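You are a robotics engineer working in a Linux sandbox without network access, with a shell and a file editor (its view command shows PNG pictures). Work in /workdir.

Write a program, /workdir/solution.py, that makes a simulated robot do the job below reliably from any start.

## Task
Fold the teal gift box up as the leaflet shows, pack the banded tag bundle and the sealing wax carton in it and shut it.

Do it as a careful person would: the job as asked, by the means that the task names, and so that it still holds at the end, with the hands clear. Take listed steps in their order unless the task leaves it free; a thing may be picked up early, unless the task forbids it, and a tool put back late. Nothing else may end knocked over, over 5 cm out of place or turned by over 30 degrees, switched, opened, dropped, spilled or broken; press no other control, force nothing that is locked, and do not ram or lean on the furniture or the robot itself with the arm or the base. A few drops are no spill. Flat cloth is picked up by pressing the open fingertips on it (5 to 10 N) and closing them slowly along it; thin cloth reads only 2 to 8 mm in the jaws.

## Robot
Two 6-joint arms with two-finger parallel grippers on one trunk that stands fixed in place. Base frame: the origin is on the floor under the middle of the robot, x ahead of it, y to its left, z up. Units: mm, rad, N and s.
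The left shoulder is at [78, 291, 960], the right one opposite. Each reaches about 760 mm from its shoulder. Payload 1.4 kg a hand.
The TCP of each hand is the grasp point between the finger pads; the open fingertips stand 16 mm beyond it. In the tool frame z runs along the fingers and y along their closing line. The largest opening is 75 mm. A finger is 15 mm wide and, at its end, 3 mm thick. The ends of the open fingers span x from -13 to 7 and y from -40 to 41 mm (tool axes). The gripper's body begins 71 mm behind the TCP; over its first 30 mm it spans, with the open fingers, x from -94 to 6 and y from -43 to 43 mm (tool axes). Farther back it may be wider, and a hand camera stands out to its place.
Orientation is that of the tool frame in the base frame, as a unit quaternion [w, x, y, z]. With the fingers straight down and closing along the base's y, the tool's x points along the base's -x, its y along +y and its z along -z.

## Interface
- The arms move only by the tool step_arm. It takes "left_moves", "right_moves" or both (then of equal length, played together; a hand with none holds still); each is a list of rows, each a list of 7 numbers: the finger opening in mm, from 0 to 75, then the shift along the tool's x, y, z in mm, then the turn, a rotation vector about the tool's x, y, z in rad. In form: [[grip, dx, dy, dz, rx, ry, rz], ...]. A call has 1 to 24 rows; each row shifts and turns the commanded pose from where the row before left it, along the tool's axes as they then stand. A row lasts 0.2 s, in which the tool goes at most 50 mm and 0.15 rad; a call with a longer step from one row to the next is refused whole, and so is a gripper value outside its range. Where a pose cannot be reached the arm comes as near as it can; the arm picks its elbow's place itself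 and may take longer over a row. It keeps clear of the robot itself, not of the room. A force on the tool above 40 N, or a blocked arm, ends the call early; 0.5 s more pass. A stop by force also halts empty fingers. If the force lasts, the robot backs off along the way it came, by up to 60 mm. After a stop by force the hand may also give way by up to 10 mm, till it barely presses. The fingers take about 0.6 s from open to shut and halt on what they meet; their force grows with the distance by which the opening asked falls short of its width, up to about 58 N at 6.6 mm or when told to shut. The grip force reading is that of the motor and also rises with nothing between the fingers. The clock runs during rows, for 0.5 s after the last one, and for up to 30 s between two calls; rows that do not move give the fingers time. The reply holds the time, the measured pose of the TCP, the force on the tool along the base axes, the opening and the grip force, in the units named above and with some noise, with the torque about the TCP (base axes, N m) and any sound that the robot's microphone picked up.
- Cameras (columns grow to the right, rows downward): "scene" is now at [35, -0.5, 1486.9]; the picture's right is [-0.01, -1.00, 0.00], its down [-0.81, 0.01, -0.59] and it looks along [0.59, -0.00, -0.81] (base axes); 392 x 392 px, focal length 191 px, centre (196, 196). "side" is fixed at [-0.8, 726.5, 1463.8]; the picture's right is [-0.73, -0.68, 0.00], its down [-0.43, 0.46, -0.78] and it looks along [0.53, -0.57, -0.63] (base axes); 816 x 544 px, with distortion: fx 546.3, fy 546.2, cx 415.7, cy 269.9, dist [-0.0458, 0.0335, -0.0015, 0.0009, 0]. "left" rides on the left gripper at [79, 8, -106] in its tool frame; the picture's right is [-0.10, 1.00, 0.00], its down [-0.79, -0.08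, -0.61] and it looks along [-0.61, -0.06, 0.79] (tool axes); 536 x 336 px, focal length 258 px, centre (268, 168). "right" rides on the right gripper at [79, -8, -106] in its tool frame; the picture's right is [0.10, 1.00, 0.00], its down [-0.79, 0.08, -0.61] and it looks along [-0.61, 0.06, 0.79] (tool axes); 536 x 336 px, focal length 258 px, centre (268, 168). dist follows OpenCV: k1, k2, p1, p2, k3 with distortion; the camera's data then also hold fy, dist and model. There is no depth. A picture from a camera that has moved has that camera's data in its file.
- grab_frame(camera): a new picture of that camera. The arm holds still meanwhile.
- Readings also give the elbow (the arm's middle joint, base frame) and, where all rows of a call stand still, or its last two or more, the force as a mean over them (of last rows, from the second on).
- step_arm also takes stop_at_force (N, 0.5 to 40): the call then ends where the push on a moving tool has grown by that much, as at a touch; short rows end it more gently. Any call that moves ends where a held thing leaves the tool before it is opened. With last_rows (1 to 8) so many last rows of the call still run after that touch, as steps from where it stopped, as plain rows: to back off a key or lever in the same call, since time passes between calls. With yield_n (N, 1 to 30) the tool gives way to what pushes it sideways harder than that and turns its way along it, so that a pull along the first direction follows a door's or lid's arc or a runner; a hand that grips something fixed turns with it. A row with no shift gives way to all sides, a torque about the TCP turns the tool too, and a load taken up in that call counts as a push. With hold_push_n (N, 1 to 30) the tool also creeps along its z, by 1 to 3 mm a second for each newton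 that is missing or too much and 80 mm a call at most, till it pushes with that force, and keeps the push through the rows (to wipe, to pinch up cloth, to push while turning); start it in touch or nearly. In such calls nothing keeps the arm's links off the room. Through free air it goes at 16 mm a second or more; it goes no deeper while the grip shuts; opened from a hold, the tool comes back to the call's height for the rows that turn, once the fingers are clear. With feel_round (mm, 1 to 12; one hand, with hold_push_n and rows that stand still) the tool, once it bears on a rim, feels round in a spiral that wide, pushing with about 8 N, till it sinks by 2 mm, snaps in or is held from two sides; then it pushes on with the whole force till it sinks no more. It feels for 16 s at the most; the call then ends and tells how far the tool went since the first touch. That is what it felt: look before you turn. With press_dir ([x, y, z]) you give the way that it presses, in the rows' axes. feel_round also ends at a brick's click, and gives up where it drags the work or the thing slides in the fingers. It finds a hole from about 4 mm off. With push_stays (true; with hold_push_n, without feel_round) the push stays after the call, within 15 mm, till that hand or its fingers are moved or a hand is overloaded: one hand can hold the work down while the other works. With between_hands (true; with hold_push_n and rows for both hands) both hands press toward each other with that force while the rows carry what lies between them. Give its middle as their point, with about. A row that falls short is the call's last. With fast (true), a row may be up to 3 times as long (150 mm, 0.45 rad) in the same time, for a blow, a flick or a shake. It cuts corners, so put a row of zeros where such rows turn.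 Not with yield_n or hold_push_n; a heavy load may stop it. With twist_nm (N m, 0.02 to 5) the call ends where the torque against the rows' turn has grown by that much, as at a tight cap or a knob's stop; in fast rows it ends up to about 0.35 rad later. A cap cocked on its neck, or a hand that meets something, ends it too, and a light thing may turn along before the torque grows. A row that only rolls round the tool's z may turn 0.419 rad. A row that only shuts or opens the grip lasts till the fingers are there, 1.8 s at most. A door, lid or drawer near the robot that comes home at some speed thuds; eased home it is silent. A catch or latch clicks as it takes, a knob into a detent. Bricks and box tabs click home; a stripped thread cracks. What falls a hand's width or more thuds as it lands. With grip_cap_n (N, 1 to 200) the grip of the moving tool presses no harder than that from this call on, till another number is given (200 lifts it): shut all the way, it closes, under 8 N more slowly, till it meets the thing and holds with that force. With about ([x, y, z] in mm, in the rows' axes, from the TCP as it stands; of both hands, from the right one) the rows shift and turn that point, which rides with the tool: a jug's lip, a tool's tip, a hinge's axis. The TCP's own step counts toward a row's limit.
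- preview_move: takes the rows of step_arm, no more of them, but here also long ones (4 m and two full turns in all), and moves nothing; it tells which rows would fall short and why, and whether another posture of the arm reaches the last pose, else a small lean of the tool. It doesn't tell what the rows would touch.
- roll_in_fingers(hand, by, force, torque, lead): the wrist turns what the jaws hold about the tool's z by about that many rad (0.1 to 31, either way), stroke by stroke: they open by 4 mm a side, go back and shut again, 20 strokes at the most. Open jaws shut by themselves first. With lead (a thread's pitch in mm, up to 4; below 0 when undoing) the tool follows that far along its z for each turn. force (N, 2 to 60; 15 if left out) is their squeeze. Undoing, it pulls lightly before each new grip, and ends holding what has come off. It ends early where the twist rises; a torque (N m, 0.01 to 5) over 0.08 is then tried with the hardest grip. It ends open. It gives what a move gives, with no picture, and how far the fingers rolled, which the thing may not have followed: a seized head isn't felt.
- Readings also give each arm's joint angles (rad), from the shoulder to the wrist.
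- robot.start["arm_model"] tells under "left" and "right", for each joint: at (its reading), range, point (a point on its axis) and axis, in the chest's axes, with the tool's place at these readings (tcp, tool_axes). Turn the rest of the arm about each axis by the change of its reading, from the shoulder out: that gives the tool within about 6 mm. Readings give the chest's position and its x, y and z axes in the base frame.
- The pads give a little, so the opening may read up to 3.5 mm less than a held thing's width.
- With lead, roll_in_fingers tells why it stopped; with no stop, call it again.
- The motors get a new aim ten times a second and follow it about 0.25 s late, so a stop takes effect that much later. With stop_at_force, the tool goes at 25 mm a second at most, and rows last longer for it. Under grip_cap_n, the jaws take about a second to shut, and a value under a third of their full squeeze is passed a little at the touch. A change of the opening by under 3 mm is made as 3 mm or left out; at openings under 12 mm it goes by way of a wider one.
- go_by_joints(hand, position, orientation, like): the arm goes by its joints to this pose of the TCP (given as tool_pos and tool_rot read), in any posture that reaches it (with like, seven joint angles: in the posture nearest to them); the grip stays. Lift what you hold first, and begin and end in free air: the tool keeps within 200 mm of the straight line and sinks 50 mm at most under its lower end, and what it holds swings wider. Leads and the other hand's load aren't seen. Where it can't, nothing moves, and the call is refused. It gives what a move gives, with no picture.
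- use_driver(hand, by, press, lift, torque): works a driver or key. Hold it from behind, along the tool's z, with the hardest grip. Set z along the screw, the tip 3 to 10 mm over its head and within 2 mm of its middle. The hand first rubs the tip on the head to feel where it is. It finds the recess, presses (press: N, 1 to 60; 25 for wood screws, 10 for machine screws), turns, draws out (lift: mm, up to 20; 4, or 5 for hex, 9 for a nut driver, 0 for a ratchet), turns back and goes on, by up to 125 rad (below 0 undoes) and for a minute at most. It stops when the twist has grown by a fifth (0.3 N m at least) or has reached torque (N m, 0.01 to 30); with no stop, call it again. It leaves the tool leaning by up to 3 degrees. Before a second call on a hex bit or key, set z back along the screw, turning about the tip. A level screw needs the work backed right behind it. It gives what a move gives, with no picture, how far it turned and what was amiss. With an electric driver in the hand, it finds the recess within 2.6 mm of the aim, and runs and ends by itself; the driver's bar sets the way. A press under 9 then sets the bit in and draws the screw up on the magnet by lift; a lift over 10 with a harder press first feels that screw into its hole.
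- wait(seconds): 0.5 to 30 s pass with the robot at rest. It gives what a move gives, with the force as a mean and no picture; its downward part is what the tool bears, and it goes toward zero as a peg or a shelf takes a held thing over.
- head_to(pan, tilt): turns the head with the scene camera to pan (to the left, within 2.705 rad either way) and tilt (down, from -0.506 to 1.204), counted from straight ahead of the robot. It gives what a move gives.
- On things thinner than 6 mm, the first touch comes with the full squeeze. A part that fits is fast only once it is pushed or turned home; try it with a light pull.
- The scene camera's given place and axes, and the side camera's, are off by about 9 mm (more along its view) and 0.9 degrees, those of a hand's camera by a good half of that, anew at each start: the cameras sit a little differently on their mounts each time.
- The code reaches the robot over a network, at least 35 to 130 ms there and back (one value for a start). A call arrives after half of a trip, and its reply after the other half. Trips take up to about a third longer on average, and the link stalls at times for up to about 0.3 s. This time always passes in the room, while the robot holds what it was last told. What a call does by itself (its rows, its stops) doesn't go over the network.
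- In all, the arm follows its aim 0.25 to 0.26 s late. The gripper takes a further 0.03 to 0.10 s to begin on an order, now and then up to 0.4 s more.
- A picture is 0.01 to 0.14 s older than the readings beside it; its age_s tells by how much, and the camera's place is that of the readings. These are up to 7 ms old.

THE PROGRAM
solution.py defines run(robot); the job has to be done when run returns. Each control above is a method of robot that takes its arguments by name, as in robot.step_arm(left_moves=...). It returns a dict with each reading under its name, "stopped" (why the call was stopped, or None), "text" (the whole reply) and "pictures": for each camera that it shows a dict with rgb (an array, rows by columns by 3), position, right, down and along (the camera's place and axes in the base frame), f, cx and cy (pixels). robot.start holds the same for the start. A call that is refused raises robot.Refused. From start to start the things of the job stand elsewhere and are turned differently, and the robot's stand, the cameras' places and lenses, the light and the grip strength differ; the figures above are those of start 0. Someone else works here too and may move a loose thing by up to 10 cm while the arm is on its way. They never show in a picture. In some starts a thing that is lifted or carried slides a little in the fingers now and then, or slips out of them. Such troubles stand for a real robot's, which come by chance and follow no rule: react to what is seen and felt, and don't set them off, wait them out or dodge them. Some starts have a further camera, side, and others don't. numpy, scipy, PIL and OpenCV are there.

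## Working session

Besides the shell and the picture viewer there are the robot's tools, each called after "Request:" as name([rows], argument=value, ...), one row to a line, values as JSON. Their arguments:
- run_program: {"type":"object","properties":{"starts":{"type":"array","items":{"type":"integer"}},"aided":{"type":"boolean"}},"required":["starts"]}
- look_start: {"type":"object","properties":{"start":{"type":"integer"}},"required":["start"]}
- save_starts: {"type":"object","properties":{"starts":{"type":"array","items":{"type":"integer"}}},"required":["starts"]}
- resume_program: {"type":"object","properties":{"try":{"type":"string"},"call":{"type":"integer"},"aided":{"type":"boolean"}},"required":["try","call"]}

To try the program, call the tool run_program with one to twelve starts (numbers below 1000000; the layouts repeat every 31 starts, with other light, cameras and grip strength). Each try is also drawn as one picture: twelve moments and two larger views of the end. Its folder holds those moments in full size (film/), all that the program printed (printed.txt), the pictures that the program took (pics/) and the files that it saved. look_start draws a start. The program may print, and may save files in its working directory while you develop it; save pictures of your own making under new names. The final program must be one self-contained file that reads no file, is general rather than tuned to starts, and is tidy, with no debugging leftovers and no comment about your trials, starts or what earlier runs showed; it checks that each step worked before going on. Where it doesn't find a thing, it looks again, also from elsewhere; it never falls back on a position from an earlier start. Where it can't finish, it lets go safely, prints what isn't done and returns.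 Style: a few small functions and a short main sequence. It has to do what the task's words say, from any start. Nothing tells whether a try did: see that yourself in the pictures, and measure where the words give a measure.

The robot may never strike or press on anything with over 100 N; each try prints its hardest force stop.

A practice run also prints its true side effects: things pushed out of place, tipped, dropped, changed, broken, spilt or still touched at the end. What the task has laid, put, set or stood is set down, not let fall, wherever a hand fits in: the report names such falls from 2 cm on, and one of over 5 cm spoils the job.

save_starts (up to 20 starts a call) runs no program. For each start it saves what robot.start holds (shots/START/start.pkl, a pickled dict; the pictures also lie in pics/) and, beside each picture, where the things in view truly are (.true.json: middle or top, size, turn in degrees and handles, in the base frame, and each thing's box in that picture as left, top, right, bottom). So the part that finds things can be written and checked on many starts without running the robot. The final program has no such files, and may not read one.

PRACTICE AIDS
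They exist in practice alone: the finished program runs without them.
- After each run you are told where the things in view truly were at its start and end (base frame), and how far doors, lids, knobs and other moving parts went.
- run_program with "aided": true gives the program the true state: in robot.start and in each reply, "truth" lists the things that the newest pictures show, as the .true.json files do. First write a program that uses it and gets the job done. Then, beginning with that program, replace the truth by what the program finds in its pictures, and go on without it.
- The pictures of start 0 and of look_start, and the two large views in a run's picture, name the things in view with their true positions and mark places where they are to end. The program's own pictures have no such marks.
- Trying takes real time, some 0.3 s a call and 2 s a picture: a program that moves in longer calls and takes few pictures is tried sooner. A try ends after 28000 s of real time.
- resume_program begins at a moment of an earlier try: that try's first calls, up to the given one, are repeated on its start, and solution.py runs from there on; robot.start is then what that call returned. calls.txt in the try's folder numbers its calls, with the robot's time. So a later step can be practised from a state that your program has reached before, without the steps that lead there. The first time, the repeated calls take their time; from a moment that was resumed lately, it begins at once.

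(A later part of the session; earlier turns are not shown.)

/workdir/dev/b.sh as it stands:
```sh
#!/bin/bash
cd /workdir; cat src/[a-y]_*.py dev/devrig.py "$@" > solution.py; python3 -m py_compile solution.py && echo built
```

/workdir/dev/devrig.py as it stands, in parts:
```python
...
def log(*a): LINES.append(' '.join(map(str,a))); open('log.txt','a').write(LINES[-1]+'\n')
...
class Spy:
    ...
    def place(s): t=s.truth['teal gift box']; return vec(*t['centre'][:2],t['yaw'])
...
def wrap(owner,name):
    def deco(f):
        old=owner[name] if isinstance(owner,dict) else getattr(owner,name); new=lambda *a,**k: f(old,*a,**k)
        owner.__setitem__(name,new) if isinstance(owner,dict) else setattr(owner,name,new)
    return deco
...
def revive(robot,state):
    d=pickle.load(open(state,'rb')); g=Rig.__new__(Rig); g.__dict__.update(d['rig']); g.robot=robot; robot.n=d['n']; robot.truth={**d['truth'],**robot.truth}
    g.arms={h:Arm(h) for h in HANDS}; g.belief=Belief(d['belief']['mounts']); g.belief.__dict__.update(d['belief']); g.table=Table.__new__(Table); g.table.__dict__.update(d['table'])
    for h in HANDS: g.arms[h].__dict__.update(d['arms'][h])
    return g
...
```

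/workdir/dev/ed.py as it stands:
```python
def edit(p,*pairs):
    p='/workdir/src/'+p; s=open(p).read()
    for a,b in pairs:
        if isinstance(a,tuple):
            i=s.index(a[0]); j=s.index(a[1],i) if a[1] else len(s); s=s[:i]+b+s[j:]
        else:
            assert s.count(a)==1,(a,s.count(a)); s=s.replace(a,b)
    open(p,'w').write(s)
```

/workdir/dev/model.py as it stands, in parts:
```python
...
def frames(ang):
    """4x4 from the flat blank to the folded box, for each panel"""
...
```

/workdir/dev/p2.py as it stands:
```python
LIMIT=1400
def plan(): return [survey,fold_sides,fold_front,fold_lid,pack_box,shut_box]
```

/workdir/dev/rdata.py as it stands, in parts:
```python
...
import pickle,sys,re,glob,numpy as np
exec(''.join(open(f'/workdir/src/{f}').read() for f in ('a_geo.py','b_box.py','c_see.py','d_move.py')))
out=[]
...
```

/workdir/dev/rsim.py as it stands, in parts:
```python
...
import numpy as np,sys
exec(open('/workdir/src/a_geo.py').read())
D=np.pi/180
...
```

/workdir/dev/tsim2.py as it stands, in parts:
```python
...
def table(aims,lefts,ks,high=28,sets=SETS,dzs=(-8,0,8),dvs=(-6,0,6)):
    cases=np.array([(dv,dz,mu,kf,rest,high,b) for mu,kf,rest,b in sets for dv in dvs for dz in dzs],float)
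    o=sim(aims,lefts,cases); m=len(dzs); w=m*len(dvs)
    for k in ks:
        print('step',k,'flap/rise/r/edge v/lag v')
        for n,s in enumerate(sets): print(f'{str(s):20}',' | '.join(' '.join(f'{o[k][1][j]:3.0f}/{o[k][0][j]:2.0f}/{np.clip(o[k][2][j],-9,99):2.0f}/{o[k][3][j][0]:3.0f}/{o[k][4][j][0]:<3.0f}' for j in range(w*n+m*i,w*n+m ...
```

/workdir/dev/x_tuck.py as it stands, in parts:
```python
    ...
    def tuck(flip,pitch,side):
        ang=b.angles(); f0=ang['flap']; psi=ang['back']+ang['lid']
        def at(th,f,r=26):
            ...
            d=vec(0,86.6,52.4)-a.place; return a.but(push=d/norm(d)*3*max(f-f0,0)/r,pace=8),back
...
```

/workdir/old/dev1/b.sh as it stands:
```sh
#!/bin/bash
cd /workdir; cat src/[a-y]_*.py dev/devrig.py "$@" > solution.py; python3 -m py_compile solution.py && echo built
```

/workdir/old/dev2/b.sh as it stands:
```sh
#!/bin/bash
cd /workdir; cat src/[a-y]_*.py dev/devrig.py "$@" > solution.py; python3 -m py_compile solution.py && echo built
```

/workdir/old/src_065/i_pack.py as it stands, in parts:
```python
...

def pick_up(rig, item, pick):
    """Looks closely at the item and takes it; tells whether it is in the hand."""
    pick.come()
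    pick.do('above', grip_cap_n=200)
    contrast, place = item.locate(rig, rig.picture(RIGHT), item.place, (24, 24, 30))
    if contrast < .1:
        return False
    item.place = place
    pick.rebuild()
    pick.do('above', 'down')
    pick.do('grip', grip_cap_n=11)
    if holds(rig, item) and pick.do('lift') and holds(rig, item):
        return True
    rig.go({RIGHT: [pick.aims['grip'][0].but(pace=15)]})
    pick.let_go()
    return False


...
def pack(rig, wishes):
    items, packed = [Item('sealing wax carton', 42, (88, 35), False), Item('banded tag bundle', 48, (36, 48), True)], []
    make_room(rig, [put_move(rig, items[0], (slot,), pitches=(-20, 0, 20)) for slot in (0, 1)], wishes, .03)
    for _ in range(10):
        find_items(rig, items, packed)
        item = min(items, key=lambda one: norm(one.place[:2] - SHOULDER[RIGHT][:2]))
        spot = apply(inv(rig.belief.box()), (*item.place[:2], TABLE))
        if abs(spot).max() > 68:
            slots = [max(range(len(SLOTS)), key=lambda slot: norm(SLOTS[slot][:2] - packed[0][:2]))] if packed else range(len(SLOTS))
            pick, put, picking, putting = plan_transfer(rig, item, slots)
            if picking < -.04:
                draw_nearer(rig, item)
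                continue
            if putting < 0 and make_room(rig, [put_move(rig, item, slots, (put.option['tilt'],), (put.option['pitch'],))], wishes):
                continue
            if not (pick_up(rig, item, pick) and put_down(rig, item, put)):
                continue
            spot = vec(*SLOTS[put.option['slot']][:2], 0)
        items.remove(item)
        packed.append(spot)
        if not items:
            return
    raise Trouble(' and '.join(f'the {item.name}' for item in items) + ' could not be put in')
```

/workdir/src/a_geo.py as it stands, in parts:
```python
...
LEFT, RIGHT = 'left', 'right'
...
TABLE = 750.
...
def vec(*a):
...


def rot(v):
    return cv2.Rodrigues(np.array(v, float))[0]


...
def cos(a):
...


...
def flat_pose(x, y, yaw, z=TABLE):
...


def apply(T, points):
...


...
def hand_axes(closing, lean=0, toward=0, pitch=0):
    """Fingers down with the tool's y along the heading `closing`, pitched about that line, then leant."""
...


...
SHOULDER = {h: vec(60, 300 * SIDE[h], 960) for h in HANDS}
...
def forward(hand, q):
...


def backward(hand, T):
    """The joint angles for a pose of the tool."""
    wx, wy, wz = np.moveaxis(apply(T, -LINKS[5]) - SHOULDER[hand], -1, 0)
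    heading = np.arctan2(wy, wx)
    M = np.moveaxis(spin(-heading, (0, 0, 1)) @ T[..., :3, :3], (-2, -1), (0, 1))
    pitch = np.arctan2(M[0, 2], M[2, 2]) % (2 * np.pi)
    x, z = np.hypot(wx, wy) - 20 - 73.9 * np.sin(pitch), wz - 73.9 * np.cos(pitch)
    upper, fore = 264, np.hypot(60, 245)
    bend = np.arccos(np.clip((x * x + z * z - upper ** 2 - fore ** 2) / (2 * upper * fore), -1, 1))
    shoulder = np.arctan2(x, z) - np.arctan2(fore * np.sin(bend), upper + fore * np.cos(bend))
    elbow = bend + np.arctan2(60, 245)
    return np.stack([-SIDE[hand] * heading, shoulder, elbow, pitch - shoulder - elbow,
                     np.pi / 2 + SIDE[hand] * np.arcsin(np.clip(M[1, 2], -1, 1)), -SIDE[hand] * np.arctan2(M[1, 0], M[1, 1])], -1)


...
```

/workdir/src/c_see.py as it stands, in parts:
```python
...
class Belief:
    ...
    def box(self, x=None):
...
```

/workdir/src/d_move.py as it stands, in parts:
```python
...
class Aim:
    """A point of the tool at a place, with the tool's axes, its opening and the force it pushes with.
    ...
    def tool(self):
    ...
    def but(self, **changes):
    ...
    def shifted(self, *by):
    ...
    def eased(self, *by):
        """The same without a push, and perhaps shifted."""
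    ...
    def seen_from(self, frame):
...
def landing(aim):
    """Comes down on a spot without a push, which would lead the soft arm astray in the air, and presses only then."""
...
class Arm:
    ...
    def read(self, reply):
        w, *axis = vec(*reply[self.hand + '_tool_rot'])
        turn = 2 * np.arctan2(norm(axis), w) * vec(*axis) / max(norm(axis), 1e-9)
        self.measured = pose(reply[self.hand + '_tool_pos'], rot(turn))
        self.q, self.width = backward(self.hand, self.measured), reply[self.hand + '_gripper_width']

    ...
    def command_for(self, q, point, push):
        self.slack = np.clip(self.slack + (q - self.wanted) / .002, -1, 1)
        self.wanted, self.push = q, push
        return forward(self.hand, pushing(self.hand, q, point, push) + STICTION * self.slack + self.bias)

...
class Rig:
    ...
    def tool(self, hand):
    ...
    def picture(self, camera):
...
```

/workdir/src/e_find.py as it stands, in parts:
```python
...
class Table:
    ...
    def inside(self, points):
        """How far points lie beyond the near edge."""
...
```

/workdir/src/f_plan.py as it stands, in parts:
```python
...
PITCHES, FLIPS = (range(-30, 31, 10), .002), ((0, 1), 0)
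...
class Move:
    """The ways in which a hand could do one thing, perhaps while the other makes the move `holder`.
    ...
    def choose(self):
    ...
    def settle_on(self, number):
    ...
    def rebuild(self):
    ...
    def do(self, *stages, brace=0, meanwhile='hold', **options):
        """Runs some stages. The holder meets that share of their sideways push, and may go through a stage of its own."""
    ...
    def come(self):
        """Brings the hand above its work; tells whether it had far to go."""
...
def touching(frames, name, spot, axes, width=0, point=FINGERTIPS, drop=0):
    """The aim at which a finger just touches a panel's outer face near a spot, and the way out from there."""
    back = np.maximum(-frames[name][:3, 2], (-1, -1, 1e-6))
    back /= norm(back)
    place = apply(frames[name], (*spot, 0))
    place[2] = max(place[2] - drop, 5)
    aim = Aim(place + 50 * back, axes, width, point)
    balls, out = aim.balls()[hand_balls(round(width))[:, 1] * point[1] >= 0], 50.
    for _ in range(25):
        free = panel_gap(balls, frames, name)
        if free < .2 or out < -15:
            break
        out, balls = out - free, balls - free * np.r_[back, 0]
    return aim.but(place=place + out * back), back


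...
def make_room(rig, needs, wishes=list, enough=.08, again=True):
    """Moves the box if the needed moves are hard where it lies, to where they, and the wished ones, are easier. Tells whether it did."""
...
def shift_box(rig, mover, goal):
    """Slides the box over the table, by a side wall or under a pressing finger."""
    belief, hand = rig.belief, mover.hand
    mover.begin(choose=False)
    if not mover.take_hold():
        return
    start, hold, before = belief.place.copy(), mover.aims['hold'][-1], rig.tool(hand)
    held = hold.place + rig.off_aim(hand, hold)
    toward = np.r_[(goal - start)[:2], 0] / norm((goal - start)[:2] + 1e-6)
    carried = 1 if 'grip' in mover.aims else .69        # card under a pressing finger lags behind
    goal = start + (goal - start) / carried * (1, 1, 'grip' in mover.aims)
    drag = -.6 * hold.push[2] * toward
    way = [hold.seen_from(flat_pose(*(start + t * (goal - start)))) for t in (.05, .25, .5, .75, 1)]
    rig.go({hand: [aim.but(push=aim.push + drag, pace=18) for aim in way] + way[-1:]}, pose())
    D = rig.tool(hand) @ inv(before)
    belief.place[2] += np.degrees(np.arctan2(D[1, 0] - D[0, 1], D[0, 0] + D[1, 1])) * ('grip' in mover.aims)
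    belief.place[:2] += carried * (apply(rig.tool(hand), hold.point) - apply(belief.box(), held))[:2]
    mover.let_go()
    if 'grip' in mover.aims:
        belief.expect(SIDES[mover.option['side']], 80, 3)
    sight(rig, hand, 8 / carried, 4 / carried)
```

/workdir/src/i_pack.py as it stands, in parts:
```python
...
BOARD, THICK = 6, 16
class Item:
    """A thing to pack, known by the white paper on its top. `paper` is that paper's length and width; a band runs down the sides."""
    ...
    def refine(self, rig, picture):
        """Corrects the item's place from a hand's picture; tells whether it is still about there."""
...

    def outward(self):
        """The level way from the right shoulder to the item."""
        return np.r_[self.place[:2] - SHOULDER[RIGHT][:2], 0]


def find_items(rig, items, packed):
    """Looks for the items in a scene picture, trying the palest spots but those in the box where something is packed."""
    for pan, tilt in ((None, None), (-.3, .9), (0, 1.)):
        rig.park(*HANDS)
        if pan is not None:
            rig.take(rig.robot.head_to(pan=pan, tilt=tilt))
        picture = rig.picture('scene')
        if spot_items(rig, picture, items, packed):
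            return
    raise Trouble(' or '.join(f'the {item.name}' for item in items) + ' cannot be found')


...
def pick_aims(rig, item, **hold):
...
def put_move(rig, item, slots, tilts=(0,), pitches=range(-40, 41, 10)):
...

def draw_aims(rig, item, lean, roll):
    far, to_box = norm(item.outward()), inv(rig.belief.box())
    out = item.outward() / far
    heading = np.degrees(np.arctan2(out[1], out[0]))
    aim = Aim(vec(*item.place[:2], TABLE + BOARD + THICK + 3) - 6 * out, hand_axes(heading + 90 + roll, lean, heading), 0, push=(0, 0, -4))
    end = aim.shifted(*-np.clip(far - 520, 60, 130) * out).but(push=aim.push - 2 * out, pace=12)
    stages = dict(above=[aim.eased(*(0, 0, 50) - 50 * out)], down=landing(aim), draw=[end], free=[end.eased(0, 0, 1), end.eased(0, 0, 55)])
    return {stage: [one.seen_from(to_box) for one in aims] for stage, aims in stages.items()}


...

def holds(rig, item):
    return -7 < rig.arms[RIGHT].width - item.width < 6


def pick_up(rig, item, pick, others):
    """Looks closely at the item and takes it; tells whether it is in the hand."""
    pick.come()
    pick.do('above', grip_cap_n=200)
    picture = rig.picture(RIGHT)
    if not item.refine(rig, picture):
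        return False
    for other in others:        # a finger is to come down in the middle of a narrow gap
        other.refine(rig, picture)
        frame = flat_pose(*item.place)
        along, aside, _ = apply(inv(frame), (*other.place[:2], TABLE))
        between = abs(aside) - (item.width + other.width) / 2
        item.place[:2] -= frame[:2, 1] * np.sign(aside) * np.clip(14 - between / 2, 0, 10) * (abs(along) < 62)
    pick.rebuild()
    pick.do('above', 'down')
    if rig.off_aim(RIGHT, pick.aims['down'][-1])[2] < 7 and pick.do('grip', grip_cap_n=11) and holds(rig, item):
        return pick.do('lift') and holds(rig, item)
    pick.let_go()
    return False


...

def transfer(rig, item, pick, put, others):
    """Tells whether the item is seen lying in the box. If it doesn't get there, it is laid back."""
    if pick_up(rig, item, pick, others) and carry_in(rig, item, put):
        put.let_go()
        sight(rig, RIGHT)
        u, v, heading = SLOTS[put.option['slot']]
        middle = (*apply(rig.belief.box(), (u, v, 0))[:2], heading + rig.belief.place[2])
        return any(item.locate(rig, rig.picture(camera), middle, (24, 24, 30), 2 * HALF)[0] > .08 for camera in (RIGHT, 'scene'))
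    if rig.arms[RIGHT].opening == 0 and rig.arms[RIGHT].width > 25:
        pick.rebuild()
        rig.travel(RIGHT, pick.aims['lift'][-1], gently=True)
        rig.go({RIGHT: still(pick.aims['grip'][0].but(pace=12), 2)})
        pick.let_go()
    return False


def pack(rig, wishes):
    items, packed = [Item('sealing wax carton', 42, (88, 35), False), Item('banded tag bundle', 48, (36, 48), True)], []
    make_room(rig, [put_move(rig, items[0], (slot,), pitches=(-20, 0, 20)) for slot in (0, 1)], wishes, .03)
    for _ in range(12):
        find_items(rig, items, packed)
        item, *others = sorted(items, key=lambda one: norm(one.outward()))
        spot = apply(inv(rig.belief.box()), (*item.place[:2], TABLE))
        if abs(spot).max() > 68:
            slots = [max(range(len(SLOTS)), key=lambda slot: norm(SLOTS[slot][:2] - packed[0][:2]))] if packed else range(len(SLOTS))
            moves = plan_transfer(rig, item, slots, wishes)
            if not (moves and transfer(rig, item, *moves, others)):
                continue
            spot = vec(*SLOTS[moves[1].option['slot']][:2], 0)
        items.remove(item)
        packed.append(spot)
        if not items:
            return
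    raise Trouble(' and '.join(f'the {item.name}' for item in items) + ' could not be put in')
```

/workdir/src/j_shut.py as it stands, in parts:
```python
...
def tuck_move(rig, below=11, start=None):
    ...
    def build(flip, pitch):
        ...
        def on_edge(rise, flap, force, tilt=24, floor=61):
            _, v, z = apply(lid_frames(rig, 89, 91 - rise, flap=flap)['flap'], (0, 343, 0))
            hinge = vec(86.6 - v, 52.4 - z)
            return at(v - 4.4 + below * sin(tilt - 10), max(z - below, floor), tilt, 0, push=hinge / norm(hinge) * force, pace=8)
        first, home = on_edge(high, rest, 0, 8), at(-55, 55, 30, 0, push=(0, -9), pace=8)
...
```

```bash
cd /workdir; cat > /tmp/e4.py <<'EOF'
exec(open('/workdir/dev/ed.py').read())
edit('a_geo.py',
('''def backward(hand, T):
    """The joint angles for a pose of the tool."""''','''def backward(hand, T, least_bend=0):
    """The joint angles for a pose of the tool, or for the nearest that the arm reaches with its elbow bent so far."""'''),
("/ (2 * upper * fore), -1, 1))","/ (2 * upper * fore), -1, np.cos(least_bend)))"),
('''def rot(v):''','''def unit(v):
    return v / max(norm(v), 1e-9)


def rot(v):'''))
edit('d_move.py',
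("""        self.slack = np.clip(self.slack + (q""","""        if q[2] < .52:                  # a stretched-out arm is hard to steer
            q = backward(self.hand, forward(self.hand, q), .28)
        self.slack = np.clip(self.slack + (q"""),
("2 * np.arctan2(norm(axis), w) * vec(*axis) / max(norm(axis), 1e-9)","2 * np.arctan2(norm(axis), w) * unit(vec(*axis))"))
edit('f_plan.py',
("""    back = np.maximum(-frames[name][:3, 2], (-1, -1, 1e-6))
    back /= norm(back)
""","""    back = unit(np.maximum(-frames[name][:3, 2], (-1, -1, 1e-6)))
"""),
("np.r_[(goal - start)[:2], 0] / norm((goal - start)[:2] + 1e-6)","unit((goal - start) * (1, 1, 0))"))
edit('j_shut.py',
("""            hinge = vec(86.6 - v, 52.4 - z)
""",""),
("push=hinge / norm(hinge) * force","push=unit(vec(86.6 - v, 52.4 - z)) * force"))
edit('i_pack.py',
(("    def outward(self):","def find_items"),'''    def away_from(self, point):
        return np.r_[self.place[:2] - point[:2], 0]

    def crowded_by(self, other):
        """Tells whether another item lies where a finger has to come down."""
        beside = apply(flat_pose(*self.place), [(0, side * (self.width / 2 + 12), 0) for side in (-1, 1)])
        return (abs(apply(inv(flat_pose(*other.place)), beside)[:, :2]) < (58, other.width / 2 + 9)).all(1).any()


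'''),
(("def draw_aims","def holds"),'''def draw_aims(rig, item, way, lean, roll):
    x, y, _ = item.away_from(SHOULDER[RIGHT])
    heading, to_box = np.degrees(np.arctan2(y, x)), inv(rig.belief.box())
    aim = Aim(vec(*item.place[:2], TABLE + BOARD + THICK + 3) - 5 * unit(way), hand_axes(heading + 90 + roll, lean, heading), 0, push=(0, 0, -4))
    end = aim.shifted(*way).but(push=aim.push + 2 * unit(way), pace=12)
    stages = dict(above=[aim.eased(*(0, 0, 50) - 50 * unit(vec(x, y, 0)))], down=landing(aim), draw=[end], free=[end.eased(0, 0, 1), end.eased(0, 0, 55)])
    return {stage: [one.seen_from(to_box) for one in aims] for stage, aims in stages.items()}


def draw(rig, item, way):
    """Slides an item along under a lightly pressing fingertip; tells whether that could be tried."""
    move = Move(rig, RIGHT, lambda **option: draw_aims(rig, item, way, **option), lean=(range(10, 61, 5), .0005), roll=((-90, -60, 0, 60, 90), 0))
    move.choose()
    if move.score < -.3 or rig.table.inside(item.place + way) < 60:
        return False
    move.come()
    move.do('above')
    item.refine(rig, rig.picture(RIGHT))
    move.rebuild()
    move.do('down', 'draw', 'free')
    return True


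def draw_within_reach(rig, item):
    """Draws a far item toward the arm, and a near one off the box."""
    out = item.away_from(SHOULDER[RIGHT])
    return draw(rig, item, -np.clip(norm(out) - 510, 60, 130) * unit(out) if norm(out) > 470 else 50 * unit(item.away_from(rig.belief.place)))


def plan_transfer(rig, item, slots, wishes):
    """The moves that pick an item up and put it down with one and the same grip; None if the item or the box was moved to that end."""
    tilts, pitches, here = (0, -6, 6), range(-40, 41, 10), rig.belief.place[None]
    pick = Move(rig, RIGHT, lambda **hold: pick_aims(rig, item, **hold), flip=FLIPS, skew=((0, -15, 15, -28, 28), .002), tilt=(tilts, .004), pitch=(pitches, .0005))
    picks = pick.scores(here).reshape(-1, len(tilts) * len(pitches))
    if picks.max() < 0 and draw_within_reach(rig, item):
        return None
    put = put_move(rig, item, slots, tilts, pitches)
    put.costs += np.resize(np.maximum(min(picks.max(), .02) - picks.max(0), 0), len(put.costs))
    if make_room(rig, [put], wishes, 0):
        return None
    puts = put.scores(here).reshape(-1, picks.shape[1])
    grip = (np.minimum(picks.max(0), puts.max(0)) + .2 * (picks.max(0) + puts.max(0))).argmax()
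    if picks[:, grip].max() < -.04 and draw_within_reach(rig, item):
        return None
    for move, scores in ((pick, picks), (put, puts)):
        move.settle_on(scores[:, grip].argmax() * picks.shape[1] + grip)
    return pick, put


'''),
("def pick_up(rig, item, pick, others):","def pick_up(rig, item, pick):"),
(("    picture = rig.picture(RIGHT)\n    if not item.refine","    pick.rebuild()\n    pick.do('above', 'down')"),"""    if not item.refine(rig, rig.picture(RIGHT)):
        return False
"""),
("def transfer(rig, item, pick, put, others):","def transfer(rig, item, pick, put):"),
("pick_up(rig, item, pick, others) and","pick_up(rig, item, pick) and"),
("norm(one.outward()))","norm(one.away_from(SHOULDER[RIGHT])))"),
("""            slots = [max(range""","""            if any(item.crowded_by(other) and draw(rig, item, 40 * unit(item.away_from(other.place))) for other in others):
                continue
            slots = [max(range"""),
("*moves, others))","*moves))"))
EOF
python3 /tmp/e4.py; bash dev/b.sh dev/p2.py
cat > /tmp/g5.py <<'EOF'
import os,sys; os.environ['OMP_NUM_THREADS']='1'; os.chdir('/tmp')
import glob
exec(''.join(open(f).read() for f in sorted(glob.glob('/workdir/src/[a-y]_*.py')))+open('/workdir/dev/devrig.py').read())
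class R: truth={}
for f in sorted(glob.glob('/workdir/runs/066_start*/state*.pkl')+glob.glob('/workdir/runs/067_start*/state*.pkl')):
    g=revive(R(),f); T=g.robot.truth
    items=[Item('sealing wax carton', 42, (88, 35), False), Item('banded tag bundle', 48, (36, 48), True)]
    for it in items: it.place=vec(*T[it.name]['centre'][:2],T[it.name]['yaw'])
    print(f[-24:],[it.crowded_by(o) for it,o in (items,items[::-1])],[round(g.table.inside(it.place)) for it in items])
    a,b=items
    for d in (55,60,64,68,72):
        b.place=vec(*apply(flat_pose(*a.place),(10,d,0))[:2],a.place[2]+7); print(d,a.crowded_by(b),b.crowded_by(a),end='; ')
    for r in (330,420,520):
        a.place[:2]=SHOULDER[RIGHT][:2]+r*unit(a.away_from(SHOULDER[RIGHT]))[:2]
        way=vec(0,-40,0); m=Move(g, RIGHT, lambda **option: draw_aims(g, a, way, **option), lean=(range(10, 61, 5), .0005), roll=((-90, -60, 0, 60, 90), 0)); m.choose(); print(r,round(m.score,2),m.option,end=' ')
    print()
EOF
python3 /tmp/g5.py
```

```text
built
s/066_start0/state16.pkl [np.False_, np.False_] [270, 307]
55 True True; 60 True True; 64 True True; 68 False False; 72 False False; 330 0.13 {'lean': 10, 'roll': 0} 420 0.13 {'lean': 10, 'roll': 0} 520 0.11 {'lean': 10, 'roll': 60} 
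/066_start14/state16.pkl [np.False_, np.False_] [288, 384]
55 True True; 60 True True; 64 True True; 68 False False; 72 False False; 330 0.13 {'lean': 10, 'roll': 0} 420 0.13 {'lean': 10, 'roll': 0} 520 0.11 {'lean': 10, 'roll': -60} 
/066_start27/state15.pkl [np.False_, np.False_] [200, 301]
55 True True; 60 True True; 64 True True; 68 False False; 72 False False; 330 0.13 {'lean': 10, 'roll': 0} 420 0.13 {'lean': 10, 'roll': 0} 520 0.11 {'lean': 10, 'roll': 60} 
/067_start17/state15.pkl [np.False_, np.False_] [223, 316]
55 True True; 60 True True; 64 True True; 68 False False; 72 False False; 330 0.13 {'lean': 10, 'roll': 0} 420 0.13 {'lean': 10, 'roll': 0} 520 0.11 {'lean': 10, 'roll': 60} 
/067_start19/state16.pkl [np.False_, np.False_] [346, 267]
55 True True; 60 True True; 64 True True; 68 False False; 72 False False; 330 0.13 {'lean': 10, 'roll': 0} 420 0.13 {'lean': 10, 'roll': 0} 520 0.11 {'lean': 10, 'roll': 60} 
s/067_start4/state16.pkl [np.False_, np.False_] [263, 340]
55 True True; 60 True True; 64 True True; 68 False False; 72 False False; 330 0.13 {'lean': 10, 'roll': -60} 420 0.13 {'lean': 10, 'roll': -60} 520 0.11 {'lean': 10, 'roll': -60} 
```

```bash
cd /workdir; cat > /tmp/e5.py <<'EOF'
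exec(open('/workdir/dev/ed.py').read())
edit('i_pack.py',
("""    item.refine(rig, rig.picture(RIGHT))
    move.rebuild()
    move.do('down', 'draw', 'free')
""","""    if item.refine(rig, rig.picture(RIGHT)):
        move.rebuild()
        move.do('down', 'draw', 'free')
"""))
EOF
python3 /tmp/e5.py; bash dev/b.sh dev/p2.py; cp -r src old/src_068
(python3 dev/fake.py 14) 2>&1 | tail -3; grep -c -i traceback /tmp/fake_start14/log.txt; awk '/== pack/{p=1} p{print} /MARK pack/{exit}' /tmp/fake_start14/log.txt | cut -c1-150 | head -40
```

```text
built
    old=owner[name] if isinstance(owner,dict) else getattr(owner,name); new=lambda *a,**k: f(old,*a,**k)
        ~~~~~^^^^^^
KeyError: 'draw_nearer'
0
```

```bash
cd /workdir; sed -i 's/\bdraw(rig/slide(rig/g; s/draw_aims/slide_aims/g; s/draw_within_reach/slide_within_reach/g; s/"""Draws a far item/"""Slides a far item/' src/i_pack.py; grep -n "draw" src/i_pack.py dev/fake.py | cut -c1-200; python3 - <<'EOF'
import ast,glob
names=lambda s:{n.name for n in ast.parse(s).body if isinstance(n,(ast.FunctionDef,ast.ClassDef))}
a=names(''.join(open(f).read() for f in sorted(glob.glob('/workdir/src/[a-y]_*.py')))); print(a&names(open('/workdir/dev/devrig.py').read()))
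EOF
```

```text
src/i_pack.py:117:    stages = dict(above=[aim.eased(*(0, 0, 50) - 50 * unit(vec(x, y, 0)))], down=landing(aim), draw=[end], free=[end.eased(0, 0, 1), end.eased(0, 0, 55)])
src/i_pack.py:131:        move.do('down', 'draw', 'free')
dev/fake.py:44:@wrap(globals(),'draw_nearer')
{'run'}
```

```bash
cd /workdir; sed -i "s/draw=\[end\]/along=[end]/; s/move.do('down', 'draw', 'free')/move.do('down', 'along', 'free')/" src/i_pack.py; sed -n 40,50p dev/fake.py | cut -c1-220
```

```text
    for i in items:
        if i.place is None: i.place=vec(*THINGS[i.name]['centre'][:2],THINGS[i.name]['yaw'])
    return True
Item.locate=lambda s,rig,p,m,*a: (1,vec(*m))
@wrap(globals(),'draw_nearer')
def _(old,g,item): old(g,item); d=SHOULDER[RIGHT][:2]-item.place[:2]; item.place[:2]+=60*d/norm(d); log('DRAWN')
@wrap(globals(),'click_home')
def _(old,g,*a): g.heard='click'; return old(g,*a)
@wrap(globals(),'shift_box')
def _(old,g,m,goal): old(g,m,goal); g.belief.place[:]=goal
@wrap(Belief,'expect')
```

```bash
cd /workdir; python3 - <<'EOF'
s=open('dev/fake.py').read()
s=s.replace("@wrap(globals(),'draw_nearer')\ndef _(old,g,item): old(g,item); d=SHOULDER[RIGHT][:2]-item.place[:2]; item.place[:2]+=60*d/norm(d); log('DRAWN')","@wrap(globals(),'slide')\ndef _(old,g,item,way): r=old(g,item,way); item.place[:2]+=way[:2]*r; log('DRAWN',r,way); return r")
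open('dev/fake.py','w').write(s)
EOF
bash dev/b.sh dev/p2.py; rm -rf old/src_068; cp -r src old/src_068; rm -f /tmp/fake_start14/log.txt; (python3 dev/fake.py 14) 2>&1 | tail -3; grep -c -i traceback /tmp/fake_start14/log.txt; awk '/== pack/{p=1} p{print} /MARK pack/{exit}' /tmp/fake_start14/log.txt | cut -c1-150 | head -40
```

```text
built
TROUBLE the lid does not stay shut
real 90 sim 1016
0
== pack
  > pinch_move l si-1 al35 pi10 fl1 ti0 s0.09 c0.03 pair0.00
322 676s SHIFT [618 192 42] -> [498 32 6] 
325 680s   l above+down e[0 0 0] g40/0   
326 682s   l grip e[0 0 0] g7/0   
327 682s   l hold e[0 0 0] g7/0   
  > pinch_move l si-1 al0 pi0 fl1 ti0 s0.13 c0.00 pair0.00
329 687s SHIFT [498 32 6] -> [438 -8 6] 
333 691s   l above+down e[0 0 0] g40/0   
334 693s   l grip e[0 0 0] g7/0   
335 694s   l hold e[0 0 0] g7/0   
  > plan_transfer r fl0 sk-15 ti-6 pi-40 s0.02 c0.07 pair0.00
  > put_move r sl1 tu0 ti-6 pi-40 s0.13 c0.00 pair0.00
342 707s   r above+down e[0 0 0] g75/0   
343 710s   r grip e[0 0 0] g45/0   
344 711s   r lift e[0 0 0] g45/0   
346 716s   r above+down e[0 0 0] g45/0   
  > slide r le55 ro60 s0.05 c0.03 pair0.05
352 730s   r down+along+free e[0 0 0] g7/0   
DRAWN True [-127.04121811  -27.57768845   -0.        ]
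  > plan_transfer r fl0 sk-15 ti0 pi-40 s0.05 c0.05 pair0.00
  > put_move r sl0 tu0 ti0 pi-40 s0.12 c0.00 pair0.00
356 738s   r above+down e[0 0 0] g75/0   
357 741s   r grip e[0 0 0] g45/0   
358 742s   r lift e[0 0 0] g45/0   
360 747s   r above+down e[0 0 0] g45/0   
361 748s MARK pack 
```

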